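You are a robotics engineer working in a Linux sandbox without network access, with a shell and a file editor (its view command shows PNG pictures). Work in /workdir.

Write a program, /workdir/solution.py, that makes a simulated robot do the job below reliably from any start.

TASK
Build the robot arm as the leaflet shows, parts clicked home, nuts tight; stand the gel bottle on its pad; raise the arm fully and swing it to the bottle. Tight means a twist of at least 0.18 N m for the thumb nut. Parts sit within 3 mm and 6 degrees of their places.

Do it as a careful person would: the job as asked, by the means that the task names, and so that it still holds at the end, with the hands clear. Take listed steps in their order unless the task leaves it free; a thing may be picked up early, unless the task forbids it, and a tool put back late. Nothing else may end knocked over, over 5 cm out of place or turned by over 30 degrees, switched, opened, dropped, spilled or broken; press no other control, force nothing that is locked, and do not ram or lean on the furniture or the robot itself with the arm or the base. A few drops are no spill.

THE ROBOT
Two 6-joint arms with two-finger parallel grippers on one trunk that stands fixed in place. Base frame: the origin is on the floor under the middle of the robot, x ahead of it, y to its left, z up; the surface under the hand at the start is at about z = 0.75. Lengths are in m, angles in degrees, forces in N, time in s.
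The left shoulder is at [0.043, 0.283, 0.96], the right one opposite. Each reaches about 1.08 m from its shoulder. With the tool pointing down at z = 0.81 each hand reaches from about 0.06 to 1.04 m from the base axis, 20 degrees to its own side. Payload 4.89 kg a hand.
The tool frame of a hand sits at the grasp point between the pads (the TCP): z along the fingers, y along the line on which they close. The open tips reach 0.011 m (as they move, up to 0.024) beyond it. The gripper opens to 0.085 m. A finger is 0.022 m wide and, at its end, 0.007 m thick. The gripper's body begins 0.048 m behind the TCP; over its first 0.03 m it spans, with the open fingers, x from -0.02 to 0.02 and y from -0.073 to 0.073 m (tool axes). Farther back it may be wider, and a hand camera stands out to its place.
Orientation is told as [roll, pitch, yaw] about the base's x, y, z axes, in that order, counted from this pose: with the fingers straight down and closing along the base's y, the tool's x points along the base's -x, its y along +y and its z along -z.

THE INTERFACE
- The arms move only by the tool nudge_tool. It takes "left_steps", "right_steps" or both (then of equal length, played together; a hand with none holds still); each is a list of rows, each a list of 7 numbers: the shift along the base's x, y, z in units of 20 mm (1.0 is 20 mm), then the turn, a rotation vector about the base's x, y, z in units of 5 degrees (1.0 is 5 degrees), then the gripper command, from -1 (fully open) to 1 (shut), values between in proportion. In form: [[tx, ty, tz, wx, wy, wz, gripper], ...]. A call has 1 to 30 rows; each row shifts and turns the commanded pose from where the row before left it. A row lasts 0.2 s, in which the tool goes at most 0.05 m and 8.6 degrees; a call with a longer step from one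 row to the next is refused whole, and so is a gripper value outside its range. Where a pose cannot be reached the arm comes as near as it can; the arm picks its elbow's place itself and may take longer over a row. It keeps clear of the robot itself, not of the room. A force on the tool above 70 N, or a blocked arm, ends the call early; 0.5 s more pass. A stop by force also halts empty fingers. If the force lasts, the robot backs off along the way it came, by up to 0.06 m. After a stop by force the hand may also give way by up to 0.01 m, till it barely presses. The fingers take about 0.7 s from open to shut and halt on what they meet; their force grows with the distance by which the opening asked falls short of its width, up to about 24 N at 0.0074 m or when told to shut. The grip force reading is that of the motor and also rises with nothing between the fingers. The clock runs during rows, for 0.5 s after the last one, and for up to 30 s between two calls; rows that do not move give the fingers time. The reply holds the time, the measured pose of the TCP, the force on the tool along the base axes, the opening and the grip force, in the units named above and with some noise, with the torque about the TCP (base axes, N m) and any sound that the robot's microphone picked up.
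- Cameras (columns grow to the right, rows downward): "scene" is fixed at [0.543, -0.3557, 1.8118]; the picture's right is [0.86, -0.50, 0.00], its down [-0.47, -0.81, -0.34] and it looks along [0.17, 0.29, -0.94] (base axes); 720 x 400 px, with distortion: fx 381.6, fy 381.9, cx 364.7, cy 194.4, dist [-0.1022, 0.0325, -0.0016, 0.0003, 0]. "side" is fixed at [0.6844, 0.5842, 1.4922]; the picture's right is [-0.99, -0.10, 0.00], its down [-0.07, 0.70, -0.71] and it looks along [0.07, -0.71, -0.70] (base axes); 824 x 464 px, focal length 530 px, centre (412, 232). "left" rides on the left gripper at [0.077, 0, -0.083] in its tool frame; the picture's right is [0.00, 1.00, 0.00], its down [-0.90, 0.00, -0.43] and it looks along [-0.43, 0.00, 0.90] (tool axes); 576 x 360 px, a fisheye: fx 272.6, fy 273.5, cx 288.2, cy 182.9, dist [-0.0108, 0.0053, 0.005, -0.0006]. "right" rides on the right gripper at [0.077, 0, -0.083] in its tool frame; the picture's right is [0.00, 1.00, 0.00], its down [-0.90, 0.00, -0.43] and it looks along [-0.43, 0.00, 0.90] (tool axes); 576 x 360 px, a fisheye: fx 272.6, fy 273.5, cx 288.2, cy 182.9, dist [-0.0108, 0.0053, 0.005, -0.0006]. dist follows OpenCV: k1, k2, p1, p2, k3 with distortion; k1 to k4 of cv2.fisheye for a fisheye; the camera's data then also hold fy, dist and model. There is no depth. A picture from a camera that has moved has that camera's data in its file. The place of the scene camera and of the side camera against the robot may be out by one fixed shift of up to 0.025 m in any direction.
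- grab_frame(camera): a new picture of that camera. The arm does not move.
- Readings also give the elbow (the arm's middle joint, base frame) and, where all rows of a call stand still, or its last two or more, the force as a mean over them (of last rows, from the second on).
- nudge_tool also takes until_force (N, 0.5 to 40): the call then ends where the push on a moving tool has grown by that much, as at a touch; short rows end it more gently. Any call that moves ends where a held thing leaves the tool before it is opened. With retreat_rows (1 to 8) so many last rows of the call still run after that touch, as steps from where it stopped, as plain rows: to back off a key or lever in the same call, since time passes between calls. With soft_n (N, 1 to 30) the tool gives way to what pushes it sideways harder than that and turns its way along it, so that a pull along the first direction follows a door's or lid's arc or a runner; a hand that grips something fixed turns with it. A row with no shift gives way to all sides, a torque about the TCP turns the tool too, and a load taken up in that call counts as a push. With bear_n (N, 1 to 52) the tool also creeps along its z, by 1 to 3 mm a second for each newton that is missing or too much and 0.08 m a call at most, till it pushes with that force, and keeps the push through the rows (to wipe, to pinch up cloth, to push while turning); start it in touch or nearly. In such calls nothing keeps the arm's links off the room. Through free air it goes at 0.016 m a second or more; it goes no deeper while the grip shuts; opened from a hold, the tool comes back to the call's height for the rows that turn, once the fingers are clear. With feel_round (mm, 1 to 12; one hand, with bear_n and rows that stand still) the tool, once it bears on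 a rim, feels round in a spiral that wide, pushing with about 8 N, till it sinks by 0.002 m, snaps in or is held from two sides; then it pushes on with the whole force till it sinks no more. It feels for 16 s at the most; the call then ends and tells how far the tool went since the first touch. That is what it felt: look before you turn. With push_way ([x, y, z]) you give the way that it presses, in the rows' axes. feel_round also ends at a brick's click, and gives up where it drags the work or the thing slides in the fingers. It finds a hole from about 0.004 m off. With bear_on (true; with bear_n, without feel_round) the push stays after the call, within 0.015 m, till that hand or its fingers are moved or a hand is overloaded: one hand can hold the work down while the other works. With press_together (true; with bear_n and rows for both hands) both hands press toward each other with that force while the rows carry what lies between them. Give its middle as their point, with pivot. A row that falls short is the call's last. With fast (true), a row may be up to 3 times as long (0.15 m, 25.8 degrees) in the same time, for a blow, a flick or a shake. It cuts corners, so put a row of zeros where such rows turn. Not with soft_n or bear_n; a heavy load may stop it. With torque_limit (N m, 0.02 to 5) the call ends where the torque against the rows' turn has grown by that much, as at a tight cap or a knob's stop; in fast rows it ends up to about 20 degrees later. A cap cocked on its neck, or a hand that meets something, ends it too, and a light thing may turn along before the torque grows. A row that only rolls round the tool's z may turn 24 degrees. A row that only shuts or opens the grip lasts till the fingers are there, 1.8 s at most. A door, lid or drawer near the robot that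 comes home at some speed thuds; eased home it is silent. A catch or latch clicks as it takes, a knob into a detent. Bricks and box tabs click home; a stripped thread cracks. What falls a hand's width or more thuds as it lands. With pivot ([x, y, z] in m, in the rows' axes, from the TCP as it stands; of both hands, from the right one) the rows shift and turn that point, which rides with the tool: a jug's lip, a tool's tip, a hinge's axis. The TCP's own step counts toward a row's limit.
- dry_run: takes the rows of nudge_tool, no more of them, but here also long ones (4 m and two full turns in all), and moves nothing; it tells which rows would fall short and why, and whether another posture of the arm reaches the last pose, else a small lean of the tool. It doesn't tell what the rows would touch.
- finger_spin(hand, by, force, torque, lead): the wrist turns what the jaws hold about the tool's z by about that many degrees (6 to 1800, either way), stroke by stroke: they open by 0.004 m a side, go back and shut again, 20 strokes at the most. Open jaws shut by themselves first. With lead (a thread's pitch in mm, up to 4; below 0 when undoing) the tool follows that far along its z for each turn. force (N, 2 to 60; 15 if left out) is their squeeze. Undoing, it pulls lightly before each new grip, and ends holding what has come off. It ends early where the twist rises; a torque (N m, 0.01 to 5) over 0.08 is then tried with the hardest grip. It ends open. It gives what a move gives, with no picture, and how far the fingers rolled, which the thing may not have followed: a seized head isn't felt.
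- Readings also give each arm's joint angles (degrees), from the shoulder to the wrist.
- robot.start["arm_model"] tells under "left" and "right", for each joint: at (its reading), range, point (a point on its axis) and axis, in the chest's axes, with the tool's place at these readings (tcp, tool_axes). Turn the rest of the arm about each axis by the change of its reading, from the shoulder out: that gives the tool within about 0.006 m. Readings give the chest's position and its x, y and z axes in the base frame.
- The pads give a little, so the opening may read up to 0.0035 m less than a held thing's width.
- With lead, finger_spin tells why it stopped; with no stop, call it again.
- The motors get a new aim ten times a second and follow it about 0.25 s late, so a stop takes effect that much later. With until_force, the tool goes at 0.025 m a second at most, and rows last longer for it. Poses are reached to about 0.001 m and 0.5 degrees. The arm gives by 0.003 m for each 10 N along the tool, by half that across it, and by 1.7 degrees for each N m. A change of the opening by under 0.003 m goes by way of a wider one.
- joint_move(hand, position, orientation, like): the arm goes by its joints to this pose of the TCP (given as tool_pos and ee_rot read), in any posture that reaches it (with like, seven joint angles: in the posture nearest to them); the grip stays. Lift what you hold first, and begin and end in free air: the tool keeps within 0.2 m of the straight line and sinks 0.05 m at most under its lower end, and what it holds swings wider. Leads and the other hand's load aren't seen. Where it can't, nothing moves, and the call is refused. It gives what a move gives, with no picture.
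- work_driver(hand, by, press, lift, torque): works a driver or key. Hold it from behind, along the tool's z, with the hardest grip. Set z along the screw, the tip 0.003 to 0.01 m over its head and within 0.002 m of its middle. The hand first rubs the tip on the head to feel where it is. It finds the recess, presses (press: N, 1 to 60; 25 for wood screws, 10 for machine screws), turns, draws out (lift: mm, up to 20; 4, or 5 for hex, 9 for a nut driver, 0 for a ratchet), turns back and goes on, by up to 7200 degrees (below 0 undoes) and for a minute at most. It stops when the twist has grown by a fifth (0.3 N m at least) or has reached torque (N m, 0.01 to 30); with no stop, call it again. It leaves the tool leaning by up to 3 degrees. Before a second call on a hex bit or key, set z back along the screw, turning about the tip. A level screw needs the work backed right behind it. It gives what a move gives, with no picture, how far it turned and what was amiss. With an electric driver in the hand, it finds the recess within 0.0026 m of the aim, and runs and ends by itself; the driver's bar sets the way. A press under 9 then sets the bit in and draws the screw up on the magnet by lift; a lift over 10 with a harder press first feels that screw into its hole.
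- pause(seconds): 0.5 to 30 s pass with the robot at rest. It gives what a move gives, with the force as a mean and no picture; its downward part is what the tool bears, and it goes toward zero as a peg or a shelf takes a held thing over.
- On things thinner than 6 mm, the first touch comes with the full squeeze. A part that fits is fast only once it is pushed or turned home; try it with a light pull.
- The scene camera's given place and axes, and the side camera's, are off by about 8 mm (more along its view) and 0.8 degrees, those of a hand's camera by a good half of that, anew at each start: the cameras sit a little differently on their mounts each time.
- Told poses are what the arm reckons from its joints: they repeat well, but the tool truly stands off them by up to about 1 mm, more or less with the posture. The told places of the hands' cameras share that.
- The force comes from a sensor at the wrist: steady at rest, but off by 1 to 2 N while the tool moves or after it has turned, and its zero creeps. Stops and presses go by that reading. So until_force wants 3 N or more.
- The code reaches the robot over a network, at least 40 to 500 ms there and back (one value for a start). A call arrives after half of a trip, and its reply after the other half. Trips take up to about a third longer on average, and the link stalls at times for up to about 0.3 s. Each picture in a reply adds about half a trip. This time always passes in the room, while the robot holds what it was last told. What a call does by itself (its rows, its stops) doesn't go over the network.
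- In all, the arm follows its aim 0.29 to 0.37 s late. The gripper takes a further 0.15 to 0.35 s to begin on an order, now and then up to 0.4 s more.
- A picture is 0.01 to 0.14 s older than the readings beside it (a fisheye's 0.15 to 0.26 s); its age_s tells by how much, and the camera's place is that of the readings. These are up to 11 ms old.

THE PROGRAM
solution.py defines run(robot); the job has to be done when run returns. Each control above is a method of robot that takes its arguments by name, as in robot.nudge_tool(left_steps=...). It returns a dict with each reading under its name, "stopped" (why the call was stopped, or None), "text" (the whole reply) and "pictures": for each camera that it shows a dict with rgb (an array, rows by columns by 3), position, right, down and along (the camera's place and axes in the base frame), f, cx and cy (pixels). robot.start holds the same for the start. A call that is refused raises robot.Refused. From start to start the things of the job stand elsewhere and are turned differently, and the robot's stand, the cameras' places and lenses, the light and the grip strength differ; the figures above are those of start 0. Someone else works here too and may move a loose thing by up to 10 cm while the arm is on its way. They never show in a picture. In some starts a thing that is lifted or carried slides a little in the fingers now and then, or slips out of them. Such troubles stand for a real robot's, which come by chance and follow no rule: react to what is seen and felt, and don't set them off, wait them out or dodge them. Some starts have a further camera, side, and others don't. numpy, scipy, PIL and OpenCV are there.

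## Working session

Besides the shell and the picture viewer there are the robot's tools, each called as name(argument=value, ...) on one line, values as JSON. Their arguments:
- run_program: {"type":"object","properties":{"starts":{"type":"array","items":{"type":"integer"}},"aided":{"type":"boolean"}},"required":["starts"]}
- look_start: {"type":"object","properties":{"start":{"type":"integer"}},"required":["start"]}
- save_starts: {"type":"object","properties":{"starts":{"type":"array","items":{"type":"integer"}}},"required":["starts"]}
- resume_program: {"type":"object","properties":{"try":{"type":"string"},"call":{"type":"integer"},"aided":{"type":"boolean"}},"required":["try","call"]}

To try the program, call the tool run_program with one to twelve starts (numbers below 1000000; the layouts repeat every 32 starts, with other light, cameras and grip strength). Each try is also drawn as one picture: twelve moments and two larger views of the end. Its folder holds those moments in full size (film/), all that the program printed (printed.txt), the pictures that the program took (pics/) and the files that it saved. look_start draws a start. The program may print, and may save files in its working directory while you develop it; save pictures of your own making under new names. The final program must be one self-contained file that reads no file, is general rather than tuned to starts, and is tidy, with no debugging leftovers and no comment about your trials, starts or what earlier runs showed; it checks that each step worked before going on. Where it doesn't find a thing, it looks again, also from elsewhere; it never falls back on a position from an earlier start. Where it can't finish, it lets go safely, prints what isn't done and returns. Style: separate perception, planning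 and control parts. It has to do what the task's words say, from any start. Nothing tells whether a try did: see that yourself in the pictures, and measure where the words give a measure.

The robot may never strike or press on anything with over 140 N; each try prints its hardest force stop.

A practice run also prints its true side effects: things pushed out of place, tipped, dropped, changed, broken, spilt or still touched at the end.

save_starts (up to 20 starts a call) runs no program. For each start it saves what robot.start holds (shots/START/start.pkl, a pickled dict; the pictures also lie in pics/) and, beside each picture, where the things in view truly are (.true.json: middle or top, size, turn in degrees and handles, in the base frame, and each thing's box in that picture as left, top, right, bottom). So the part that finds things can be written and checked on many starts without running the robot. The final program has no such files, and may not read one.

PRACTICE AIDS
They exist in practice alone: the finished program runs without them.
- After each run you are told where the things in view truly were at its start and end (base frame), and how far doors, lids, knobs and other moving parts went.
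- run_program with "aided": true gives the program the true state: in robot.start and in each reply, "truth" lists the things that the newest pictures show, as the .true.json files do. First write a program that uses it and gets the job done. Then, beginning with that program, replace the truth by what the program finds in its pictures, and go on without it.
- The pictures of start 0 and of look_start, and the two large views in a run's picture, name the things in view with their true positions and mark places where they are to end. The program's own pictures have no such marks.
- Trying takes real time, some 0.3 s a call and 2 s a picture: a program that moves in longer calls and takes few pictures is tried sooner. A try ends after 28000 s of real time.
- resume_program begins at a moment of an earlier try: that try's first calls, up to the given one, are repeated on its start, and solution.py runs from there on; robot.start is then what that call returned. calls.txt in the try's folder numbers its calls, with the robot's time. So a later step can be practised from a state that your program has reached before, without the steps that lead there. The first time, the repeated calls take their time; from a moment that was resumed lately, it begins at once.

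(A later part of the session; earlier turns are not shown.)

```bash
cd /workdir && cat src/35_colour.py src/40_edges.py src/45_base.py
```

```text
# --------------------------------------------------------------------------------------
# Perception: finding shapes by their paints
# --------------------------------------------------------------------------------------

def log_colour(rgb):
    logs = np.log(cv2.GaussianBlur(rgb.astype(np.float32), (0, 0), 0.7) + 6)
    return logs @ np.array([[1 / 3, 1, 0], [1 / 3, -1, 1], [1 / 3, 0, -1]], np.float32)


def balance(camera, views):
    """Takes the camera's colour cast from the greys of the board and the base plate."""
    grid = np.mgrid[600:960:6, -460:220:6].reshape(2, -1).T
    points = np.c_[grid, np.full(len(grid), TABLE + PLATE_TOP)]
    colours = np.vstack([sample(log_colour(v.rgb), v.project(points)[None])[0][v.sees(points)]
                         for v in views])
    grey = seen = (np.array(PAINTS["mat"][0][1]) + PAINTS["plate"][0][1]) / 2
    for width in (0.12, 0.1, 0.08, 0.06, 0.05, 0.04, 0.04):
        weights = np.exp(-0.5 * np.sum((colours - seen)[:, 1:] ** 2, 1) / width ** 2)
        seen = weights @ colours / weights.sum()
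    camera.cast = seen - grey


class Evidence:
    """How much each pixel of a view speaks for each paint; naught where it is accounted for."""

    def __init__(self, view, known=()):
        self.view = view
        self.colour = log_colour(view.rgb) - view.camera.cast.astype(np.float32)
        grid = np.indices(view.rgb.shape[:2]).transpose(1, 2, 0)[..., ::-1]
        self.open = view.within(grid) & ~view.silhouette(view.gripper.solids, view.tool, 3)
        widths, counts = np.array([0.12, 0.04, 0.04]), (32, 72, 64)
        bins = np.clip((self.colour - (2, -1.3, -0.9)) / widths, 0, np.subtract(counts, 1))
        bins = np.ravel_multi_index(tuple(bins.astype(int).transpose(2, 0, 1)), counts)
        share = np.bincount(bins[self.open], minlength=np.prod(counts)) / self.open.sum()
        density = ndimage.gaussian_filter(share.reshape(counts), 0.8) / widths.prod()
        self._usual = np.log(density.astype(np.float32).ravel() + 0.05)[bins]
        self._odds = {}
        for shape, T in known:
            self.account_for(shape, T)

    def odds(self, paint):
        if paint not in self._odds:
            density = 1e-6
            for weight, mean, spread in PAINTS[paint]:
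                spread = np.float32(spread)
                distance = np.square(self.colour - np.float32(mean)) @ spread ** -2
                density = density + np.exp(-0.5 * distance) * (weight / spread.prod() / 15.7)
            usual = 0.5 if paint in GROUND_PAINTS else self._usual
            self._odds[paint] = np.clip(np.log(density) - usual, -2, 2.5)
        return self._odds[paint]

    def account_for(self, shape, T):
        """Takes out the pixels that show this thing, unless it serves as the ground."""
        for paint in {s.paint for s in shape.solids} - GROUND_PAINTS:
            mask = self.view.silhouette([s for s in shape.solids if s.paint == paint], T, 2)
            if paint and mask.any():
                matching = (self.odds(paint) > -1).astype(np.uint8)
                mask &= cv2.dilate(matching, np.ones((5, 5), np.uint8)) > 0
            self.open &= ~mask

    def map(self, paint):
        return self.odds(paint) * self.open


class Matcher:
    """Scores poses of a shape by how well its paints and its contour agree with the pictures."""

    def __init__(self, shape, evidences):
        self.shape, self.evidences = shape, evidences
        paints = np.array([str(s.paint) for s in shape.solids])[shape.patches[:, 7].astype(int)]
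        self.groups = [(shape.patches[paints == paint].astype(np.float32),
                        [e.map(paint) for e in evidences])
                       for paint in sorted(set(paints) - {"None"})]

    def _sights(self, poses, view):
        eyes = np.einsum("nji,nj->ni", poses[:, :3, :3], view.eye - poses[:, :3, 3])
        return unit(eyes - self.shape.middle).astype(np.float32)

    def paint_scores(self, poses):
        """The log odds of each pose, summed over the area that faces the cameras."""
        poses = np.asarray(poses, np.float32)
        total = np.zeros(len(poses))
        for patches, maps in self.groups:
            points = patches[:, :3] @ poses[:, :3, :3].transpose(0, 2, 1) + poses[:, None, :3, 3]
            for evidence, odds in zip(self.evidences, maps):
                facing = np.maximum(self._sights(poses, evidence.view) @ patches[:, 3:6].T, 0)
                total += (sample(odds, evidence.view.project(points)) * facing) @ patches[:, 6]
        return total

    def scores(self, poses):
        poses = np.asarray(poses, np.float32)
        total = self.paint_scores(poses)
        back, at = poses[:, :3, :3].transpose(0, 2, 1), poses[:, None, :3, 3]
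        for view in (e.view for e in self.evidences):
            rows = self.shape.contours[np.argmax(self._sights(poses, view) @ SIGHTS.T, 1)]
            pixels = view.project(rows[..., :3] @ back + at)
            u, v = (view.project((rows[..., :3] + rows[..., 3:6]) @ back + at) - pixels).T
            cosine, sine = sample(view.grain, pixels).T
            along = (cosine * (u * u - v * v) + sine * 2 * u * v) / (u * u + v * v + 1e-6)
            total += 20 * (along - 0.2).sum(0) * rows[:, 0, 6]
        return total

    def agreement(self, T):
        """The mean log odds over what is in view, and the share of the shape that this is."""
        seen = whole = 1e-6
        for patches, _ in self.groups:
            for evidence in self.evidences:
                sight = self._sights(T[None], evidence.view)[0]
                area = np.maximum(patches[:, 3:6] @ sight, 0) * patches[:, 6]
                pixels = evidence.view.project(apply(T, patches[None, :, :3]))
                seen += area @ sample(evidence.open.astype(np.float32), pixels)[0]
                whole += area.sum()
        return self.paint_scores([T])[0] / max(seen, 0.2 * whole), seen / whole

    def placings(self, T, place, corners, spacing):
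        """T at all headings, shifted so that each point amid the corners comes to the place."""
        low, high = apply(T, corners).min(0), apply(T, corners).max(0)
        xs, ys = (low[i] + _spread(high[i] - low[i], spacing) for i in (0, 1))
        anchored = np.array([shift(-x, -y, 0) @ T for x in xs for y in ys])
        turns = np.outer(np.arange(0, 360, min(15, 50 * spacing / self.shape.radius)), np.eye(6)[5])
        return (shift(*place[:2], 0) @ twists(turns)[:, None] @ anchored).reshape(-1, 4, 4)

    def evolve(self, poses, score, step, rounds, level=False, keep=12, brood=8):
        """The best poses that come of these by random steps, which move them by about step."""
        random = np.random.default_rng(0)
        half = (self.shape.high - self.shape.low) / 2
        spread = step * np.r_[1, 1, 1, np.degrees(1 / np.sqrt(half @ half - half ** 2))]
        spread *= [1, 1, 0, 0, 0, 1] if level else 1
        centre = shift(self.shape.middle)
        poses = np.asarray(poses)
        scores = score(poses)
        for shrink in np.geomspace(1, 0.2, rounds):
            best = np.argsort(-scores)[:keep]
            size = (len(best) * brood, 6)
            steps = random.normal(size=size) * (random.random(size) < 0.6) * spread * shrink
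            young = np.repeat(poses[best], brood, 0) @ centre @ twists(steps) @ inv(centre)
            poses, scores = np.vstack([poses[best], young]), np.r_[scores[best], score(young)]
        return poses[np.argmax(scores)]


def blobs(paint, evidences, region, heights, size, count):
    """The places in the region (x and y bounds) where the views agree most on this paint."""
    cell = 4.0
    xs, ys = (np.arange(*bounds, cell, dtype=np.float32) for bounds in region)
    maps = [np.dstack([e.map(paint), e.open]).astype(np.float32) for e in evidences]
    layers = []
    for z in heights:
        points = np.dstack([*np.meshgrid(xs, ys), np.full((len(ys), len(xs)), z, np.float32)])
        odds, seen = sum(sample(m, e.view.project(points))
                         for m, e in zip(maps, evidences)).transpose(2, 0, 1)
        spot, around = (cv2.GaussianBlur(odds / (seen + 0.5), (0, 0), width / cell)
                        for width in (size, 3 * size))
        layers.append(np.where(spot > -0.3, spot - 0.7 * around, 0))
    score, level = np.max(layers, 0), np.argmax(layers, 0)
    peaks = (score == ndimage.maximum_filter(score, int(6 * size / cell) | 1)) & (score > 0.1)
    peaks = sorted(np.argwhere(peaks).tolist(), key=lambda p: -score[p[0], p[1]])[:count]
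    return [np.array([xs[j], ys[i], heights[level[i, j]]], float) for i, j in peaks]


def best_for(evidences, point, count):
    """The evidences whose views show the point unhidden, the nearest first."""
    point = np.asarray(point, float)
    showing = [e for e in evidences if e.view.sees(point[None])[0]]
    return sorted(showing, key=lambda e: np.linalg.norm(e.view.eye - point))[:count]


# --------------------------------------------------------------------------------------
# Perception: fitting shapes to the edges in pictures
# --------------------------------------------------------------------------------------

class Outline:
    """The edge points of a posed shape that one view shows, with the contrast across each."""

    STEP = 0.5

    def __init__(self, shape, T, view, reach, screens=()):
        self.view = view
        rows, trust = shape.contour(apply(inv(T), view.eye))
        seen = view.sees(apply(T, rows[:, :3]), screens)
        rows, self.trust = rows[seen], trust[seen]
        self.points = rows[:, :3]
        self.pixels = view.project(apply(T, self.points))
        along = view.project(apply(T, self.points + 0.1 * rows[:, 3:6])) - self.pixels
        self.trust *= np.minimum(1, np.linalg.norm(along, axis=1) * shape.edge_spacing * 4)
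        along = unit(along)
        self.across = along[:, ::-1] * [1, -1]
        count = int(np.ceil(reach / self.STEP))
        self.offsets = np.arange(-count, count + 1) * self.STEP
        self.peaks = np.zeros((len(rows), len(self.offsets)))
        self.places = self.peaks + self.offsets
        if len(rows):
            self._find_peaks(along, count)

    def _find_peaks(self, along, count):
        steps = np.arange(-count - 2, count + 3) * self.STEP
        line = self.pixels[:, None] + steps[:, None] * self.across[:, None]
        tone = sum(sample(self.view.tone, line + s * along[:, None]) for s in (-1, 0, 1)) / 3
        slope = tone[:, 2:] - tone[:, :-2]
        grey = slope.mean(2)
        slope = np.sqrt(grey ** 2 + 2 * np.sum((slope - grey[..., None]) ** 2, 2))
        before, here, after = slope[:, :-2], slope[:, 1:-1], slope[:, 2:]
        self.peaks = np.where((here >= before) & (here > after), here, 0)
        bend = np.minimum(before - 2 * here + after, -1e-6)
        self.places = self.offsets + self.STEP * np.clip((before - after) / (2 * bend), -1, 1)

    def offset(self, T):
        """How far across its edge each point has moved when the shape has the pose T."""
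        points = self.points @ T[..., :3, :3].swapaxes(-1, -2) + T[..., None, :3, 3]
        return dot(self.view.project(points) - self.pixels, self.across)

    def match(self, T, slack):
        """Each point's way to its likeliest edge (pixels) and the weight that this deserves."""
        gaps = self.places - self.offset(T)[:, None]
        strength = self.peaks ** 2 / (self.peaks ** 2 + 36) * (self.peaks + 10) ** 0.5
        best = np.argmax(strength * np.exp(-0.5 * (gaps / (1.5 * slack)) ** 2), 1)
        rows = np.arange(len(best))
        gap, peak = gaps[rows, best], self.peaks[rows, best]
        return gap, self.trust * peak ** 2 / (peak ** 2 + 36) / (1 + (gap / slack) ** 2) ** 2

    def rates(self, T, frame):
        """How the offsets change when the shape shifts and turns in the given frame."""
        world = apply(T, self.points)
        pixels = self.view.project(world)
        slope = np.stack([np.sum((self.view.project(world + 0.01 * axis) - pixels)
                                 * self.across, 1) for axis in frame[:3, :3].T], 1) / 0.01
        return np.c_[slope, np.radians(np.cross(apply(inv(frame), world), slope))]


@dataclass
class Fit:
    """What has been fitted, with the amount of edge that it calls for and the amount found."""
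    values: np.ndarray
    pose: np.ndarray
    wanted: float
    found: float

    @property
    def support(self):
        return self.found / (self.wanted + 5)

    @property
    def weight(self):
        return self.found - 0.25 * self.wanted


def adjust(shapes, poses_for, doubt, views, reach, screens=(), start=None):
    """Finds the values, each near zero within its doubt, that put the shapes on the views' edges.

    poses_for: gives the shapes' poses for the values. reach: how far to look, in pixels.
    """
    stiffness = np.diag(1 / np.asarray(doubt, float) ** 2)
    values = np.zeros(len(doubt)) if start is None else np.array(start, float)
    for slacks in ((reach / 2, reach / 2, reach / 3, reach / 4), (1.0, 0.8, 0.7, 0.6, 0.6)):
        poses = poses_for(values)
        varied = np.array([poses_for(values + step) for step in 0.01 * np.eye(len(values))])
        outlines = []
        for i, view in itertools.product(range(len(shapes)), views):
            others = [(s, T, 0.0) for j, (s, T) in enumerate(zip(shapes, poses)) if j != i]
            outline = Outline(shapes[i], poses[i], view, 2 * slacks[0] + 1, [*screens, *others])
            outlines.append((i, outline, outline.offset(varied[:, i]).T / 0.01))
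        for slack in slacks:
            normal, pull = stiffness.copy(), -stiffness @ values
            for i, outline, rate in outlines:
                gap, weight = outline.match(poses[i], slack)
                weight = weight / (4 * slack ** 2)
                normal += rate.T @ (rate * weight[:, None])
                pull += rate.T @ (weight * gap)
            values = values + np.linalg.solve(normal, pull)
            poses = poses_for(values)
    return Fit(values, poses[0], sum(o.trust.sum() for _, o, _ in outlines),
               sum(o.match(poses[i], 1.2)[1].sum() for i, o, _ in outlines))


def fit_edges(shape, T, views, doubt, reach=4.0, screens=(), axes=np.eye(4), start=None):
    """Adjusts one shape by three shifts along the axes and three turns about its middle."""
    frame = pose(axes[:3, :3], apply(T, shape.middle))
    within = inv(frame) @ T
    return adjust([shape], lambda step: [frame @ twist(step) @ within], doubt, views, reach,
                  screens, start)


# --------------------------------------------------------------------------------------
# Perception: the base, the board and the cameras' mounts
# --------------------------------------------------------------------------------------

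WORKSPACE = ((380.0, 1100.0), (-760.0, 480.0))


def find_base(views):
    """The base's rough pose, or None."""
    evidences = [Evidence(v) for v in views]
    found = []
    for blob in blobs("teal", evidences, WORKSPACE, [TABLE + 35], 15, 6):
        matcher = Matcher(BASE, best_for(evidences, blob, 5))
        poses = matcher.placings(shift(0, 0, TABLE + BOARD_TOP), blob, TURNTABLE[0].corners, 28)
        found.append(matcher.evolve(poses, matcher.paint_scores, 12, 5, True, 6, 6))
    if not found:
        return None
    matcher = Matcher(BASE, evidences)
    T = matcher.evolve(found, matcher.paint_scores, 5, 5, True, 4, 8)
    return T if matcher.agreement(T)[0] > 0.5 else None


def calibrate(camera, views, base):
    """Fits the camera's mount to the base and the finger pads; returns the base's fit."""
    doubt = np.array([5, 5, 8, 0.5, 0.5, 0.5, 6, 6, 0.7, 0.1, 0.1, 3])
    first = base
    for slack in (8, 8, 6, 5, 4, 3, 2.5, 2, 1.5, 1, 0.8, 0.6, 0.6):
        normal = np.diag(doubt ** -2.0)
        pull = -normal @ np.r_[untwist(camera.mount), untwist(inv(first) @ base)]
        for view in views:
            pads = Shape(view.gripper.solids[:2], 1.0)
            for shape, T in [(BASE, base)] + [(pads, view.tool)] * (slack < 3):
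                outline = Outline(shape, T, view, 2 * slack + 1)
                gap, weight = outline.match(T, slack)
                rate = np.c_[-outline.rates(T, view.pose), outline.rates(T, T) * (shape is BASE)]
                weight = weight / (4 * slack ** 2)
                normal += rate.T @ (rate * weight[:, None])
                pull += rate.T @ (weight * gap)
        step = np.linalg.solve(normal, pull)
        camera.mount, base = camera.mount @ twist(step[:6]), base @ twist(step[6:])
        for view in views:
            view.remount()
    return fit_edges(BASE, base, views, [1, 1, 0.5, 0.05, 0.05, 0.3], 2)


def find_board(evidences, base):
    """The pose of the board on which the base stands."""
    matcher = Matcher(BOARD, evidences)
    hidden = [e.view.silhouette(PLATE[:1], base) for e in evidences]
    for _, maps in matcher.groups:
        for odds, mask in zip(maps, hidden):
            odds[mask] = 2
    poses = matcher.placings(shift(0, 0, TABLE), base[:3, 3], BOARD.corners * 0.6, 50)
    T = matcher.evolve(poses, matcher.paint_scores, 25, 10, True, 8, 6)
    views, screens = [e.view for e in evidences], [(BASE, base, 0)]
    fits = [fit_edges(BOARD, T @ turn(Z, a), views, [5, 5, 0.1, 0.01, 0.01, 2], 8, screens)
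            for a in (0, 180)]
    T = max(fits, key=lambda fit: fit.support).pose
    return fit_edges(BOARD, T, views, [5, 5, 0.1, 0.01, 0.01, 2], 6, screens).pose
```

```bash
cd /workdir && cat src/47_world.py src/50_clutter.py src/52_tracking.py src/55_terrain.py
```

```text
# --------------------------------------------------------------------------------------
# Perception: where everything lies
# --------------------------------------------------------------------------------------

@dataclass(eq=False)
class Part:
    kind: Kind
    pose: np.ndarray
    flat: bool = False
    merit: float = 0.0
    seat: np.ndarray = None

    @property
    def seated(self):
        return self.seat is not None

    @property
    def middle(self):
        return apply(self.pose, self.kind.shape.middle)


FOOTING = Shape(PLATE, 3.0, 12.0)
SWIVEL = Shape(TURNTABLE, 2.0, 12.0)
LEVER = Shape(UPPER_ARM, 2.0, 12.0)


def _tiers(base, raised, swung):
    """The poses of the plate, the turntable and the upper arm."""
    return base, base @ swing_pose(swung), base @ arm_pose(raised, swung)


def _tier(seat):
    return int(np.searchsorted([TURNTABLE_TOP, ARM_TOP], seat[2, 3], "right"))


class World:
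    """What is believed of the room. Parts with a seat ride on the base."""

    def __init__(self, base, board):
        self.base, self.board = base, board
        self.front = apply(board, BOARD.corners)[:, 0].min()
        self.raised = self.swung = 0.0
        self.parts = []
        self.clutter = None

    def mounted(self):
        """The base's pieces and the parts on it, as shapes with their seats."""
        pieces = [(FOOTING, 0, np.eye(4)), (SWIVEL, 1, np.eye(4)), (LEVER, 2, np.eye(4))]
        return pieces + [(p.kind.shape, _tier(p.seat), p.seat) for p in self.parts if p.seated]

    def place(self, seat):
        return _tiers(self.base, self.raised, self.swung)[_tier(seat)] @ seat

    def move(self, base, raised, swung):
        self.base, self.raised, self.swung = base, raised, swung
        for part in self.parts:
            if part.seated:
                part.pose = self.place(part.seat)

    def vacancies(self, kind):
        taken = [p.seat[:3, 3] for p in self.parts if p.seated]
        return [s for s in kind.seats if not any(np.allclose(s[:3, 3], at) for at in taken)]

    def things(self, but=()):
        """Shapes with their poses."""
        pieces = zip((FOOTING, SWIVEL, LEVER), _tiers(self.base, self.raised, self.swung))
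        return [*pieces, *((p.kind.shape, p.pose) for p in self.parts if p not in but)]

    def screens(self, but=()):
        return [(shape, T, 0.0) for shape, T in self.things(but)]

    def level(self, points):
        """The height of the table, the board or the base plate under these points."""
        points = np.atleast_2d(points)
        heights = np.full(len(points), TABLE)
        for solid, T in ((BOARD.solids[0], self.board), (PLATE[0], self.base)):
            over = np.all(np.abs(apply(inv(T), points)[:, :2]) < solid.outline.max(0), 1)
            heights[over] = T[2, 3] + solid.high
        return heights


@dataclass
class Sighting:
    pose: np.ndarray
    flat: bool
    weight: float
    merit: float


def merit_of(fit, matcher):
    """How well edges and paints bear a fit out: about 0.8 for the real thing."""
    return fit.support + 0.2 * min(matcher.agreement(fit.pose)[0], 1.2)


class Search:
    """The search for the pose of one loose part in a few pictures."""

    def __init__(self, kind, evidences, world, but=()):
        self.kind, self.world = kind, world
        self.matcher = Matcher(kind.shape, evidences)
        self.views, self.screens = [e.view for e in evidences], world.screens(but)

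    def levelled(self, T):
        """The nearest pose in which the part lies flat on the ground."""
        T, shape = self.kind.levelled(self.kind.unrolled(T)), self.kind.shape
        ground = self.world.level(apply(T, shape.middle))[0]
        return shift(0, 0, ground - apply(T, shape.corners)[:, 2].min()) @ T

    def fit(self, T, flat, reach=4.0):
        shape = self.kind.shape
        freedom = [3, 3, 0.4, 0.1, 0.1, 8] if flat else [3, 3, 3, 8, 8, 8]
        fit = fit_edges(shape, self.levelled(T) if flat else T, self.views, freedom, reach,
                        self.screens)
        weight = fit.weight + 0.03 * self.matcher.paint_scores([fit.pose])[0]
        likelihood = (1.06 if flat else 1) * self._plausibility(fit.pose)
        return Sighting(self.kind.unrolled(fit.pose), flat, weight + (likelihood - 1) * abs(weight),
                        merit_of(fit, self.matcher))

    def _plausibility(self, T):
        """Less than one for a pose that floats, is sunk into the ground or is upside down."""
        points = apply(T, self.kind.shape.patches[:, :3])
        gap = min(BOARD.distance(apply(inv(self.world.board), points)).min(),
                  (points[:, 2] - self.world.level(points)).min())
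        return 1 - min(0.3, 0.04 * max(abs(gap - 0.5) - 2, 0)) - 0.12 * (T[2, 2] < -0.7)

    def _leanings(self, T):
        """T turned about its middle to all headings, and leaning every way by up to 50 degrees."""
        middle = shift(apply(T, self.kind.shape.middle))
        poses = [T @ turn(axis, a, self.kind.shape.middle) for axis in (X, Y, Z)
                 for a in (-45, -30, -15, 15, 30, 45) if abs(T[2, :3] @ axis) < 0.7]
        turns = middle @ twists(np.outer(np.arange(0, 360, 10), np.eye(6)[5])) @ inv(middle)
        return (turns[:, None] @ np.array([T] * 3 + poses)).reshape(-1, 4, 4)

    def near(self, place):
        """The best sighting near the place, or None."""
        matcher, shape = self.matcher, self.kind.shape
        sightings = []
        for down in self.kind.downs:
            T = shift(0, 0, self.world.level(place)[0]) @ self.kind.rest(down)
            poses = matcher.placings(T, place, shape.solids[0].corners, 15)
            T = matcher.evolve(poses, matcher.paint_scores, 5, 4, keep=8, brood=6)
            if matcher.agreement(T)[0] < 0.3:
                continue
            T = matcher.evolve(self._leanings(T), matcher.scores, 2.5, 8)
            sightings += [self.fit(T, flat, 3) for flat in (True, False)]
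        if not sightings:
            return None
        best = max(sightings, key=lambda s: s.weight)
        for axis in (Z, X) * int(best.merit > 0.45):
            T = best.pose @ turn(axis, 180, shape.solids[0].corners.mean(0) * Z)
            best = max(best, self.fit(T, best.flat, 3), key=lambda s: s.weight)
        return best


def candidates(kind, evidences, world, region, count, highest):
    """Parts of this kind as they may lie in the region."""
    spot = kind.shape.solids[0]
    heights = TABLE + spot.corners[:, 2].mean() + np.arange(2, highest, 10)
    for place in blobs(spot.paint, evidences, region, heights, 6, count):
        showing = best_for(evidences, place, 4)
        sighting = showing and Search(kind, showing, world).near(place)
        if sighting:
            yield Part(kind, sighting.pose, sighting.flat, sighting.merit)


def overlap(a, b):
    """Whether two parts claim the same room."""
    inside = b.kind.shape.distance(apply(inv(b.pose) @ a.pose, a.kind.shape.patches[:, :3])) < 2
    return inside.mean() > 0.25


def find_parts(kinds, views, world, region=WORKSPACE, highest=25):
    """Adds to the world what it can find of these kinds; returns the kinds still missing."""
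    missing = list(kinds)
    evidences = [Evidence(v, world.things()) for v in views]
    for count, least in ((3, 0.72), (8, 0.66), (16, 0.6)):
        found = [part for kind in dict.fromkeys(missing)
                 for part in candidates(kind, evidences, world, region, count, highest)]
        for part in sorted(found, key=lambda p: -p.merit * p.kind.shape.radius ** 0.1):
            if (part.merit > least and part.kind in missing
                    and not any(overlap(part, p) or overlap(p, part) for p in world.parts)):
                missing.remove(part.kind)
                world.parts.append(part)
                for evidence in evidences:
                    evidence.account_for(part.kind.shape, part.pose)
    return missing


def find_clutter(views, world):
    """How high unknown things may stand on each cell of a 5 mm grid over the workspace.

    A place is free if the views look through it onto the bare table or onto known things.
    """
    xs, ys = (np.arange(low + 2.5, high, 5, dtype=np.float32) for low, high in WORKSPACE)
    grid = np.dstack(np.meshgrid(xs, ys, indexing="ij"))
    maps = []
    for view in views:
        evidence = Evidence(view)
        redness, warmth = (evidence.colour - PAINTS["wood"][0][1]).transpose(2, 0, 1)[1:]
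        bare = (np.abs(redness - 0.02) < 0.13) & (np.abs(warmth - 0.1) < 0.23)
        for shape, T in world.things() + [(BOARD, world.board)]:
            bare |= view.silhouette(shape.solids, T, 3)
        maps.append(np.dstack([bare & evidence.open, evidence.open]).astype(np.float32))
    heights = np.zeros(grid.shape[:2], np.float32)
    standing = grid[..., 0] > world.front + 30
    for height in (8, 16, 25, 35, 45, 55, 65, 80, 100, 125, 150, 190):
        points = np.dstack([grid, np.full_like(heights, TABLE + height)])
        free, seen = sum(sample(m, v.project(points)) for m, v in zip(maps, views)).transpose(2, 0, 1)
        standing &= free < np.maximum(0.8, 0.2 * seen)
        heights[standing] = height + 5
    return ndimage.grey_closing(ndimage.grey_opening(heights, 2), 5) + TABLE


# --------------------------------------------------------------------------------------
# Perception: close looks at things whose places are roughly known
# --------------------------------------------------------------------------------------

def examine(part, views, world):
    """Finds out how a loose part lies. False if it isn't where it was."""
    evidences = [Evidence(v, world.things([part])) for v in views]
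    search = Search(part.kind, evidences, world, [part])
    sightings = [search.fit(part.pose, flat, 6) for flat in (True, False)]
    sightings.append(search.near(apply(part.pose, part.kind.solids[0].corners.mean(0))))
    best = max(filter(None, sightings), key=lambda s: s.weight)
    if best.merit < 0.58:
        return False
    part.pose, part.flat = best.pose, best.flat
    return True


def correction(part, view, world):
    """The small move that brings the part's believed pose to the one seen, or None."""
    shape = part.kind.shape
    doubt = [2, 2, 0.3, 0.1, 0.1, 3] if part.flat else [2, 2, 0.7, 1.5, 1.5, 3]
    fit = fit_edges(shape, part.pose, [view], doubt, 7, world.screens([part]))
    matcher = Matcher(shape, [Evidence(view, world.things([part]))])
    there = merit_of(fit, matcher) > 0.5 and np.linalg.norm(fit.values[:3]) < 5
    return fit.pose @ inv(part.pose) if there else None


def fit_held(part, view):
    """The fit of a part that is believed to have its pose between the pads."""
    doubt = [2, 0.3, 1.2, 0.2, 1.2 if part.flat else 4, 0.2]
    starts = [(x, 0, z, 0, a, 0) for x, z, a in
              ((0, 0, 0), (3.5, 0, 0), (-3.5, 0, 0), (0, 4, 0), (0, 0, 7), (0, 0, -7))]
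    fits = [fit_edges(part.kind.shape, part.pose, [view], doubt, 7, axes=view.tool, start=start)
            for start in starts]
    return max(fits, key=lambda fit: fit.weight - 0.5 * np.sum((fit.values / doubt) ** 2))


def track_base(world, views, play=(1.0, 1.0), reach=6):
    """Follows small moves of the base and its joints. False if it isn't where it was."""
    shapes, tiers, seats = zip(*world.mounted())

    def state(values):
        return world.base @ twist(values[:6]), world.raised + values[6], world.swung + values[7]

    def poses_for(values):
        poses = _tiers(*state(values))
        return [poses[tier] @ seat for tier, seat in zip(tiers, seats)]

    screens = [(p.kind.shape, p.pose, 1.0) for p in world.parts if not p.seated]
    fit = adjust(shapes, poses_for, [2, 2, 0.5, 0.02, 0.02, 0.7, *play], views, reach, screens)
    if fit.support < 0.3:
        return False
    world.move(*state(fit.values))
    return True


def read_joints(world, views):
    """Finds how far the arm is raised and swung, wherever it stands."""
    solids = [s.moved(seat) for shape, tier, seat in world.mounted() if tier == 2
              for s in shape.solids]
    matcher = Matcher(Shape(solids, 4.0, 6.0), [Evidence(v) for v in views])
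    angles = list(itertools.product(np.arange(0, RAISED + 1, 1.25), np.arange(-3, SWUNG + 2, 1.5)))
    scores = matcher.paint_scores([world.base @ arm_pose(*a) for a in angles])
    world.move(world.base, *angles[np.argmax(scores)])
    return track_base(world, views, (3, 3), 8) and track_base(world, views, (2, 2), 4)


def sight_seat(kind, seat, view, world):
    """Where the seat is, judged by the part that it lies on, if it lies on one."""
    for host in world.parts:
        if host.seated and host.kind is kind.host:
            fit = fit_edges(host.kind.shape, host.pose, [view], [0.6, 0.6, 0.2, 0.05, 0.05, 0.5], 3,
                            world.screens([host]))
            return fit.pose @ inv(host.seat) @ seat
    return world.place(seat)


def misfit(part, views, world):
    """How far a part's corners stand off their places, at most; infinite if it isn't there."""
    shape = part.kind.shape
    doubt = [0.7, 0.7, 4, 2, 2, 1]
    fits = [fit_edges(shape, part.pose, views, doubt, 4, world.screens([part]), part.pose,
                      (0, 0, height, 0, 0, 0)) for height in (0, 3.5, 7)]
    fit = max(fits, key=lambda f: f.weight - 0.3 * f.values[2])
    if merit_of(fit, Matcher(shape, [Evidence(v) for v in views])) < 0.42:
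        return np.inf
    return np.abs(apply(inv(part.pose) @ fit.pose, shape.corners) - shape.corners).max()


# --------------------------------------------------------------------------------------
# Planning: what is in the way
# --------------------------------------------------------------------------------------

class Terrain:
    """The heights of the room on a 1 mm grid: known things tightly and widely, and clutter."""

    ORIGIN = np.array([WORKSPACE[0][0], WORKSPACE[1][0]], np.float32)

    def __init__(self, world, but=()):
        self.clutter = np.kron(world.clutter, np.ones((5, 5), np.float32))
        self.tight = np.full(self.clutter.shape, TABLE + 0.8, np.float32)
        for shape, T in world.things(but) + [(BOARD, world.board)]:
            for solid in shape.solids:
                self._stamp(solid, T)
        self.wide = cv2.dilate(self.tight, cv2.getStructuringElement(cv2.MORPH_ELLIPSE, (11, 11)))
        self.everything = cv2.dilate(np.maximum(self.wide, self.clutter), np.ones((13, 13)))

    def _stamp(self, solid, T, grown=0.8):
        corners = apply(T, solid.corners)[:, :2] - self.ORIGIN
        low = np.clip(corners.min(0) - 2, 0, self.tight.shape).astype(int)
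        high = np.clip(corners.max(0) + 3, 0, self.tight.shape).astype(int)
        normals = solid.planes[:, :3] @ T[:3, :3].T
        offsets = solid.planes[:, 3] + normals @ (T[:3, 3] - [*self.ORIGIN, 0]) + grown
        x, y = np.ogrid[low[0]:high[0], low[1]:high[1]]
        top, bottom = np.inf, -np.inf
        for (nx, ny, nz), offset in zip(normals, offsets):
            z = (offset - nx * x - ny * y) / (nz if abs(nz) > 1e-5 else 1e-5)
            top, bottom = (top, np.maximum(bottom, z)) if nz < -1e-5 else (np.minimum(top, z), bottom)
        window = self.tight[low[0]:high[0], low[1]:high[1]]
        window[:] = np.maximum(window, np.where(top >= bottom, top, 0))

    def under(self, heights, points):
        cells = np.rint(points[..., :2] - self.ORIGIN).astype(int)
        return heights[np.clip(cells[..., 0], 0, heights.shape[0] - 1),
                       np.clip(cells[..., 1], 0, heights.shape[1] - 1)]

    def clearance(self, heights, points):
        """How far the lowest of each row of points is above these heights."""
        return (points[..., 2] - self.under(heights, points)).min(-1)


def carried(poses, points):
    """The points under each of the poses."""
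    poses = np.asarray(poses, np.float32)
    return np.float32(points) @ poses[..., :3, :3].swapaxes(-1, -2) + poses[..., None, :3, 3]
```

```bash
cd /workdir && cat src/60_arm.py src/62_grasps.py src/65_routes.py src/70_control.py
```

```text
# --------------------------------------------------------------------------------------
# Planning: what an arm reaches
# --------------------------------------------------------------------------------------

DOWN = pose(np.diag([-1.0, 1.0, -1.0]))


class Arm:
    """The geometry of one arm in its elbow-up posture."""

    UPPER, LOWER, WRIST, TOOL, OFFSET = 425.0, 392.0, 100.0, 242.0, 134.0
    ROLL_LIMIT, OVERREACH = 168.0, 350.0

    def __init__(self, start, side):
        self.side = side
        self.sign = 1 if side == "left" else -1
        chest = np.array(start["chest position"]) * 1000
        self.shoulder = chest + np.array(start["arm_model"][side]["point"][0]) * 1000
        self.rest = shift(430, self.sign * 560, 1120) @ DOWN

    def _wrist(self, at, z):
        """The arm's stretch, its sideways axis, the wrist's axis and its first joint's place."""
        centre = at - self.TOOL * z - self.shoulder
        radius = np.maximum(np.hypot(centre[..., 0], centre[..., 1]), self.OFFSET + 1)
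        bearing = (np.arctan2(centre[..., 1], centre[..., 0])
                   + self.sign * np.arcsin(self.OFFSET / radius))
        ahead = np.stack([np.cos(bearing), np.sin(bearing), 0 * bearing], -1)
        across = np.cross(Z, ahead)
        axis = unit(np.cross(z, across))
        joint = centre - self.WRIST * axis
        return np.hypot(dot(joint, ahead), joint[..., 2]), across, axis, joint + self.shoulder

    def roll(self, T):
        y, z = T[..., :3, 1], T[..., :3, 2]
        axis = self._wrist(T[..., :3, 3], z)[2]
        return np.degrees(np.arctan2(dot(y, axis), dot(y, np.cross(axis, z))))

    def tool_pose(self, at, z, roll):
        axis = self._wrist(at, z)[2]
        y = np.cos(np.radians(roll)) * np.cross(axis, z) + np.sin(np.radians(roll)) * axis
        return pose(np.array([np.cross(y, z), y, z]).T, at)

    def slack(self, T):
        """By how many mm the arm could stretch further; negative where it can't take the pose."""
        at, z = T[..., :3, 3], T[..., :3, 2]
        stretch, across, _, joint = self._wrist(at, z)
        awkward = ((np.abs(self.roll(T)) > self.ROLL_LIMIT) | (np.abs(dot(z, across)) > 0.9)
                   | (stretch < 260) | (joint[..., 2] < TABLE + 120)
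                   | (self.sign * at[..., 1] < -self.OVERREACH))
        return np.where(awkward, -1000.0, self.UPPER + self.LOWER - 2 - stretch)

    def wrist_points(self, T):
        """Points on the undersides of the wrist's three housings."""
        at, z = T[..., :3, 3], T[..., :3, 2]
        _, across, _, joint = self._wrist(at, z)
        centres = [at - self.TOOL * z, at - (self.TOOL + 40) * z, joint, joint - 30 * self.sign * across,
                   joint + 80 * self.sign * across, joint + 150 * self.sign * across]
        ring = np.array([[0, 0, -50], [38, 0, -30], [-38, 0, -30], [0, 38, -30], [0, -38, -30]])
        return np.concatenate([c[..., None, :] + ring for c in centres], -2)

    def drawn_in(self, T, slack=12.0):
        """The pose, moved toward the shoulder till the arm has that much slack."""
        at, z, roll = T[:3, 3].copy(), T[:3, 2], self.roll(T)
        for _ in range(4):
            excess = self._wrist(at, z)[0] - (self.UPPER + self.LOWER - 2 - slack)
            if excess > 0:
                at[:2] -= unit((at - self.TOOL * z - self.shoulder)[:2]) * excess * 1.05
        return self.tool_pose(at, z, roll)

    def path(self, A, B, step, step_angle=8.0):
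        """Poses from A to B in even steps; the last joint turns the way that its range allows."""
        first, last = self.roll(A), self.roll(B)
        count = int(np.ceil(max(np.linalg.norm(B[:3, 3] - A[:3, 3]) / step, 1)))
        while True:
            poses = [self.tool_pose(A[:3, 3] + s * (B[:3, 3] - A[:3, 3]),
                                    unit(A[:3, 2] + s * (B[:3, 2] - A[:3, 2])),
                                    first + s * (last - first))
                     for s in np.arange(1, count + 1) / count]
            widest = max(np.linalg.norm(rotvec(Q @ inv(P))) for P, Q in zip([A] + poses, poses))
            if widest <= step_angle:
                return poses
            count = int(count * widest / step_angle) + 1

    def look_pose(self, target, distance, bearing, slant):
        """The tool's pose that shows the target a little above the fingers in the picture."""
        aim = turn(Z, bearing) @ turn(Y, -slant)
        eye = np.asarray(target, float) + distance * aim[:3, 2]
        camera = shift(eye) @ aim @ turn(Y, -9) @ pose(np.array([Y, X, -Z]).T)
        return camera @ inv(HAND_CAMERA)


# --------------------------------------------------------------------------------------
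# Planning: grasps, and the ways of a part from where it lies to its seat
# --------------------------------------------------------------------------------------

PLAY = 7.0


class Grasps:
    """All ways to take a kind of part: the tool's pose in its frame, the width and a cost."""

    def __init__(self, kind):
        rows = [row for middle, size, axes in kind.holds for axis in axes
                for row in self._around(kind, np.array(middle), np.array(size), "xyz".index(axis))]
        self.poses, self.widths, self.costs = (np.array(column) for column in zip(*rows))

    @staticmethod
    def _around(kind, middle, size, axis):
        y, u, v = np.roll(np.eye(3), -axis, 0)
        width = size[axis]
        face = np.mgrid[-0.475:0.48:0.05, -0.475:0.48:0.05].reshape(2, -1).T @ [u * size, v * size]
        body = np.vstack(hand_points(width + PLAY))
        for a in np.radians([*range(0, 360, 15), *((177, 183) if kind is NUT else ())]):
            z = np.cos(a) * u + np.sin(a) * v
            x = np.cross(y, z)
            bites = np.unique(np.minimum([12, 7.5, 4.5, 2, -0.5, -2], np.abs(z) @ size / 2 - 2))
            asides = (0, -6, 6) if np.abs(x) @ size < 25 else (0,)
            for bite, aside, side in itertools.product(bites, asides, (1, -1)):
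                on_pad = (np.abs(face @ x - aside) < 11) & (face @ z < bite)
                area = on_pad.mean() * (u @ size) * (v @ size)
                G = pose(np.array([side * x, side * y, z]).T,
                         middle + aside * x + (bite - tip_reach(width - 2)) * z)
                if area > (25 if width > 60 else 60) and kind.shape.distance(apply(G, body)).min() > 2:
                    lever = abs(middle[0] - kind.shape.middle[0])
                    yield G, width, 90 / area + lever / 100 + abs(aside) / 20 + (width > 45) / 2


grasps_of = functools.lru_cache(None)(Grasps)


def way_out(T):
    """The direction in which open fingers leave a part: as upright as their pads allow."""
    y = T[..., :3, 1]
    return unit(Z - y * y[..., 2:])


def grasp_costs(kind, P, arms, terrain, rough=False):
    """What each grasp of the part at the pose P costs for each arm; infinite where it can't be.

    A rough reckoning knows of nothing in the way but the ground, and so never says too much.
    """
    grasps = grasps_of(kind)
    costs = np.full((len(arms), len(grasps.poses)), np.inf, np.float32)
    up = P[2, :3] @ grasps.poses[:, :3, :3]
    index = np.flatnonzero((up[:, 2] < -0.2) & (np.abs(up[:, 1]) < 0.58))
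    tools, widths = P @ grasps.poses[index], grasps.widths[index]
    shared = grasps.costs[index] + 1.6 * np.arccos(np.minimum(-up[index, 2], 1)) + 5 * up[index, 1] ** 2
    ground = apply(P, kind.shape.corners)[:, 2].min()
    for width in np.unique(widths):
        these = widths == width
        if rough:
            lowest = (tools[these, 2, :3] @ _outermost(width).T).min(1) + tools[these, 2, 3]
            shared[these] += np.where(lowest > ground + 1, 0, np.inf)
        else:
            shared[these] += _crowding(tools[these], width, terrain)
    tools, index, shared = (a[np.isfinite(shared)] for a in (tools, index, shared))
    for row, arm in zip(costs, arms):
        slack = np.minimum(arm.slack(tools), arm.slack(shift(0, 0, 40) @ tools) + 8)
        cost = shared + 0.08 * np.maximum(25 - slack, 0) + (np.abs(arm.roll(tools)) / 160) ** 6
        cost += np.maximum(-arm.sign * tools[:, 1, 3], 0) / 600
        if not rough:
            slack[terrain.clearance(terrain.wide, arm.wrist_points(tools)) < 12] = -1
        row[index] = np.where(slack > 1, cost, np.inf)
    return costs.ravel()


@functools.lru_cache(None)
def _outermost(width):
    points = np.vstack([*hand_points(width + PLAY), gripper_shape(width - 2).corners[:24]])
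    return points[np.unique(np.argmax(SIGHTS @ points.T, 1))]


def _crowding(tools, width, terrain):
    """The cost of what stands near the hand at these poses."""
    ends, rest = (carried(tools, points) for points in hand_points(width + PLAY))
    shut = carried(tools, gripper_shape(width - 2).corners[:24])
    backed = ends + 15 * np.float32(way_out(tools))[:, None]
    tight = np.min([terrain.clearance(terrain.tight, p) for p in (ends, shut, backed)], 0)
    fingers, body = (terrain.clearance(terrain.wide, p) for p in (ends, rest))
    unknown = np.minimum(*(terrain.clearance(terrain.clutter, p) for p in (ends, rest)))
    cost = (np.clip(-fingers, 0, 4) / 4 + np.clip(1.5 - tight, 0, 1.5) / 3
            + np.clip(10 - body, 0, 10) / 6 + np.clip(-unknown / 3, 0, 12))
    return np.where((tight > 0.2) & (body > 1.5), cost, np.inf)


def free_spots(world, terrain, count=12):
    """Places with level, bare ground around them, the roomiest first."""
    ground = np.maximum(terrain.tight, terrain.clutter)[::4, ::4]
    cells = np.indices(ground.shape).reshape(2, -1).T * 4 + terrain.ORIGIN
    points = np.c_[cells, np.zeros(len(cells))]
    level = world.level(points).reshape(ground.shape)
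    off_board = np.abs(points[:, :2] - world.board[:2, 3]) - [170, 440]
    bare = (ground < level + 1.5) & (ndimage.minimum_filter(level, 3) == level)
    bare &= ((points[:, 0] > world.front) & (off_board.max(1) < 0)).reshape(ground.shape)
    room = ndimage.distance_transform_edt(bare).ravel() * 4
    spots = []
    while len(spots) < count and room.max() > 24:
        spots.append(np.r_[cells[np.argmax(room)], level.ravel()[np.argmax(room)]])
        room[np.linalg.norm(cells - spots[-1][:2], axis=1) < 70] = 0
    return spots


def _resting_cost(kind, P, terrain):
    """The cost of setting a part down at P, where its ground should be level and free."""
    corners = apply(P, kind.shape.corners)
    ground = corners[:, 2].min()
    points = apply(P, kind.shape.patches[:, :3])
    around = np.vstack([points + [x, y, 0] for x, y in ((8, 8), (8, -8), (-8, 8), (-8, -8))])
    heights = np.maximum(*(terrain.under(h, around) for h in (terrain.tight, terrain.clutter)))
    if np.abs(heights - ground - 0.8).max() > 1.5:
        return np.inf
    tall = np.ptp(corners[:, 2]) / (kind.shape.high - kind.shape.low).min()
    return 0.3 * tall + 1.5 * np.mean(terrain.under(terrain.everything, around) > ground + 12)


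@dataclass
class Transfer:
    """One carry: a part that has the pose start is taken at start @ grasp and brought to goal."""
    arm: Arm
    start: np.ndarray
    grasp: np.ndarray
    width: float
    goal: np.ndarray
    seat: np.ndarray
    cost: float


def plan_transfer(part, seats, world, arms, shunned=()):
    """The first carry of the cheapest way to one of the seats, by way of free spots if need be.

    seats: poses in the base's frame. shunned: poses of the tool that have failed before.
    """
    kind, terrain, grasps = part.kind, Terrain(world, [part]), grasps_of(part.kind)
    seats = [seat @ S for seat in seats for S in kind.symmetries]
    goals = [world.place(seat) for seat in seats]
    places = np.array([_seating_costs(kind, P, arms, terrain) for P in goals])
    plans = []
    for share in (0, 0.5, 1):
        righted = blend(part.pose, kind.levelled(part.pose), share)
        righted[:3, 3] += part.middle - apply(righted, kind.shape.middle)
        starts = [righted @ S for S in kind.symmetries]
        picks = np.array([grasp_costs(kind, P, arms, terrain) for P in starts]) + 8 * share
        for (row, P), T in itertools.product(zip(picks, starts), shunned):
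            row += np.tile(np.abs((P @ grasps.poses - T)[:, :3, 1:3]).max((1, 2)) < 0.3, len(arms)) * 3
        pick = picks.min(0)
        steady = part.flat or share == 0 and kind.shape.radius > 30 and kind is not SHOULDER
        direct = pick + places.min(0) + (0 if part.flat else 1 if steady else 30)
        k, cost = np.argmin(direct), direct.min()
        goal, seat = goals[np.argmin(places[:, k])], seats[np.argmin(places[:, k])]
        if cost > 9 and np.isfinite(pick.min()):
            detour = _detour(kind, pick, places.min(0), world, arms, terrain)
            if detour[0] < cost:
                (cost, k, goal), seat = detour, None
        arm, g = divmod(k, len(grasps.poses))
        plans.append(Transfer(arms[arm], starts[np.argmin(picks[:, k])], grasps.poses[g],
                              grasps.widths[g], goal, seat, cost))
        if part.flat or cost < 16:
            break
    best = min(plans, key=lambda plan: plan.cost)
    return best if np.isfinite(best.cost) else None


def _seating_costs(kind, P, arms, terrain):
    """As grasp_costs, but a part is pressed home with the tool upright or leaning but little."""
    grasps = grasps_of(kind)
    lean = np.degrees(np.arccos(np.clip(-grasps.poses[:, 2, 2], -1, 1)))
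    lever = np.linalg.norm((grasps.poses @ [0, 0, 18, 1])[:, :2] - kind.holds[0][0][:2], axis=1)
    extra = (lean / 35) ** 2 + (lever / 15) ** 2
    if kind is NUT:
        extra = np.where(lean + lever < 5, 3 * lean, np.inf)
    extra[(lean > 50) | (grasps.widths > 60)] = np.inf
    return grasp_costs(kind, P, arms, terrain) + np.tile(extra, len(arms))


def _detour(kind, pick, place, world, arms, terrain):
    """The cost, the first grasp and the first stop of the best way with stops on free spots."""
    stops = [shift(spot) @ turn(Z, a) @ kind.rest(down) for spot in free_spots(world, terrain)
             for down in kind.downs for a in range(0, 360, 30)]
    stays = np.array([_resting_cost(kind, P, terrain) + 3 for P in stops])
    stops, stays = [P for P, c in zip(stops, stays) if np.isfinite(c)], stays[np.isfinite(stays)]
    if not stops:
        return np.inf, None, None
    costs = np.array([grasp_costs(kind, P, arms, terrain, rough=True) for P in stops])
    checked = set()
    while True:
        onward, values = [place], []
        for _ in range(3):
            values.append((costs + onward[-1]).min(1) + stays)
            onward.append((costs + values[-1][:, None]).min(0))
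        totals = pick + np.array(onward[1:])
        count, first = np.unravel_index(np.argmin(totals), totals.shape)
        if not np.isfinite(totals.min()):
            return np.inf, None, None
        chain, k = [], first
        for left in range(count, -1, -1):
            chain.append(np.argmin(costs[:, k] + values[left]))
            k = np.argmin(costs[chain[-1]] + onward[left])
        if checked.issuperset(chain):
            return totals.min(), first, stops[chain[0]]
        for n in set(chain) - checked:
            costs[n] = grasp_costs(kind, stops[n], arms, terrain)
        checked.update(chain)


# --------------------------------------------------------------------------------------
# Planning: ways through the air, and places to look from
# --------------------------------------------------------------------------------------

def hand_hull(gap):
    return np.vstack(hand_points(min(85, 5 * round(gap / 5 + 0.5))))


def headroom(arm, poses, hull, terrain):
    """How far the hand, with these points in its frame, and the wrist are above everything."""
    poses = np.asarray(poses)
    return np.minimum(terrain.clearance(terrain.everything, carried(poses, hull)),
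                      terrain.clearance(terrain.everything, arm.wrist_points(poses)))


def lifted(T, height):
    return shift(0, 0, height) @ T


def clear_of(arm, T, hull, terrain, margin):
    """T, lifted as far as it takes to be that far above everything."""
    return lifted(T, max(margin - headroom(arm, T, hull, terrain), 0))


def route(arm, A, B, hull, terrain, margin):
    """Waypoints from A to B: up, across at a height that clears everything, and down."""
    level = max(A[2, 3], B[2, 3])
    ends = [lifted(T, level - T[2, 3]) for T in (A, B)]
    lowest = headroom(arm, ends[:1] + arm.path(*ends, 10), hull, terrain).min()
    return [arm.drawn_in(lifted(T, max(margin - lowest, 0)), 0) for T in ends] + [B]


def widest_opening(T, width, terrain, most):
    """The widest opening, up to so much more than the width, that the fingers have room for."""
    for play in (20, 16, 13, 10):
        opening = min(width + play, 85)
        ends, rest = (carried(T, points) for points in hand_points(opening))
        if play <= most and min(terrain.clearance(terrain.wide, rest),
                                *(terrain.clearance(terrain.tight, ends + aside * T[:3, 1])
                                  for aside in (-1.5, 0, 1.5))) > 0:
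            return opening
    return width + PLAY


def viewpoints(arm, shape, T, screens, terrain, now, distance):
    """Up to two poses of the tool that show the posed shape well and from different sides."""
    target = apply(T, shape.middle)
    points = apply(T, shape.patches[::3, :3])
    options = []
    for bearing, slant in itertools.product(range(0, 360, 30), (15, 32, 46)):
        ways = np.array([arm.look_pose(target, distance + more, bearing, slant)
                         for more in (0, 20, 45, 75, 110, 160)])
        fine = (arm.slack(ways) > 8) & (headroom(arm, ways, hand_hull(85), terrain) > 15)
        if not fine.any():
            continue
        tool = ways[np.argmax(fine)]
        eye = (tool @ HAND_CAMERA)[:3, 3]
        hidden = np.zeros(len(points), bool)
        for screen, S, _ in screens:
            if np.linalg.norm(apply(S, screen.middle) - target) < screen.radius + shape.radius + 90:
                hidden |= screen.hides(apply(inv(S), points), apply(inv(S), eye), -1)
        sight = unit(eye - target)
        broadside = np.linalg.norm(np.cross(sight, Z)) ** 2 - (sight @ T[:3, 0]) ** 2
        worth = (0.5 * broadside - 1.5 * hidden.mean() - np.linalg.norm(eye - target) / 200
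                 - abs(slant - 35) / 150 - abs(arm.roll(tool)) / 1000)
        options.append((worth, sight, tool))
    if len(options) < 2:
        return [tool for _, _, tool in options]
    first = max(options, key=lambda o: o[0])
    second = max(options, key=lambda o: o[0] + min(angle(o[1], first[1]), 65) / 50)
    return sorted((first[2], second[2]), key=lambda tool: abs(arm.roll(tool) - arm.roll(now)))


def plan_arm_move(arms, world, raised, swung):
    """The arm and the grasp with which to bring the kit's arm to these angles."""
    angles = [(world.raised, world.swung), (raised, world.swung), (raised, swung)]
    options = []
    for arm, flip in itertools.product(arms, (0, 180)):
        grasp = shift(-18, LINE, 56 + tip_reach(30)) @ turn(Z, flip) @ DOWN
        poses = np.array([world.base @ arm_pose(*a) @ grasp for a in angles])
        worth = min(arm.slack(poses).min(), 60) - np.abs(arm.roll(poses)).max() / 10
        options.append((worth, arm, grasp))
    return max(options, key=lambda o: o[0])[1:]


# --------------------------------------------------------------------------------------
# Control: the hands
# --------------------------------------------------------------------------------------

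class Setback(Exception):
    """A step didn't work out; it may be tried again."""


class Hand:
    """One hand: its latest readings and the calls that move it."""

    def __init__(self, robot, side):
        self.robot, self.side = robot, side
        self.arm = Arm(robot.start, side)
        self.camera = Camera()
        self.opening = 85.0
        self.sounds = ""
        self.read(robot.start)

    def read(self, reply):
        def value(name):
            return np.array(reply[f"{self.side}_{name}"], float)

        rot = Rotation.from_euler("xyz", value("ee_rot"), degrees=True).as_matrix()
        self.pose = pose(rot, value("tool_pos") * 1000) @ DOWN
        self.gap = float(value("finger_gap")) * 1000
        self.force = value("ft_force")
        self.stopped = reply["stopped"] or ""
        self.sounds += " ".join(line for line in reply["text"].splitlines() if "heard" in line)

    def rows(self, poses):
        rows, last = [], self.pose
        for T in poses:
            rows.append([*((T[:3, 3] - last[:3, 3]) / 20), *(rotvec(T @ inv(last)) / 5),
                         1 - 2 * self.opening / 85])
            last = T
        return np.array(rows)

    def follow(self, poses, rest=0, **options):
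        """Goes through the poses, one a row. False if the robot ended the move early."""
        rows = self.rows(poses + [poses[-1] if poses else self.pose] * rest)
        for chunk in np.array_split(rows, -(-len(rows) // 30)):
            self.read(self.robot.nudge_tool(**{f"{self.side}_steps": chunk.tolist()}, **options))
            if self.stopped:
                return False
        return True

    def way(self, goals, step):
        poses = [self.pose]
        for goal in goals:
            poses += self.arm.path(poses[-1], goal, step)
        return poses[1:]

    def move(self, *goals, step=30.0, rest=1):
        """A move through free air."""
        if not self.follow(self.way(goals, step), rest):
            raise Setback(self.stopped)

    def feel(self, *goals, force, step=3.0):
        """A slow move that ends at a touch. True if it touched."""
        return not self.follow(self.way(goals, step), 1, until_force=force)

    def press(self, force, way, **options):
        return self.follow([], 4, bear_n=force, push_way=[float(v) for v in way], **options)

    def grip(self, opening):
        self.opening = opening
        self.follow([], 2)

    def spin(self, degrees, torque):
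        """Turns a nut clockwise, stroke by stroke. True if the twist rose to that torque."""
        self.read(self.robot.finger_spin(hand=self.side, by=degrees, force=15, torque=torque,
                                         lead=THREAD_PITCH))
        self.opening = self.gap
        return "torque" in self.stopped

    def look(self):
        picture = self.robot.grab_frame(camera=self.side)["pictures"][self.side]
        return View(picture, self.camera, self.pose, self.gap)


def move_together(hands, goals):
    ways = [hand.way([goal], 40) for hand, goal in zip(hands, goals)]
    count = max(len(way) for way in ways) + 1
    rows = [hand.rows(way + way[-1:] * (count - len(way))) for hand, way in zip(hands, ways)]
    for first in range(0, count, 30):
        reply = hands[0].robot.nudge_tool(**{f"{hand.side}_steps": r[first:first + 30].tolist()
                                             for hand, r in zip(hands, rows)})
        for hand in hands:
            hand.read(reply)
```

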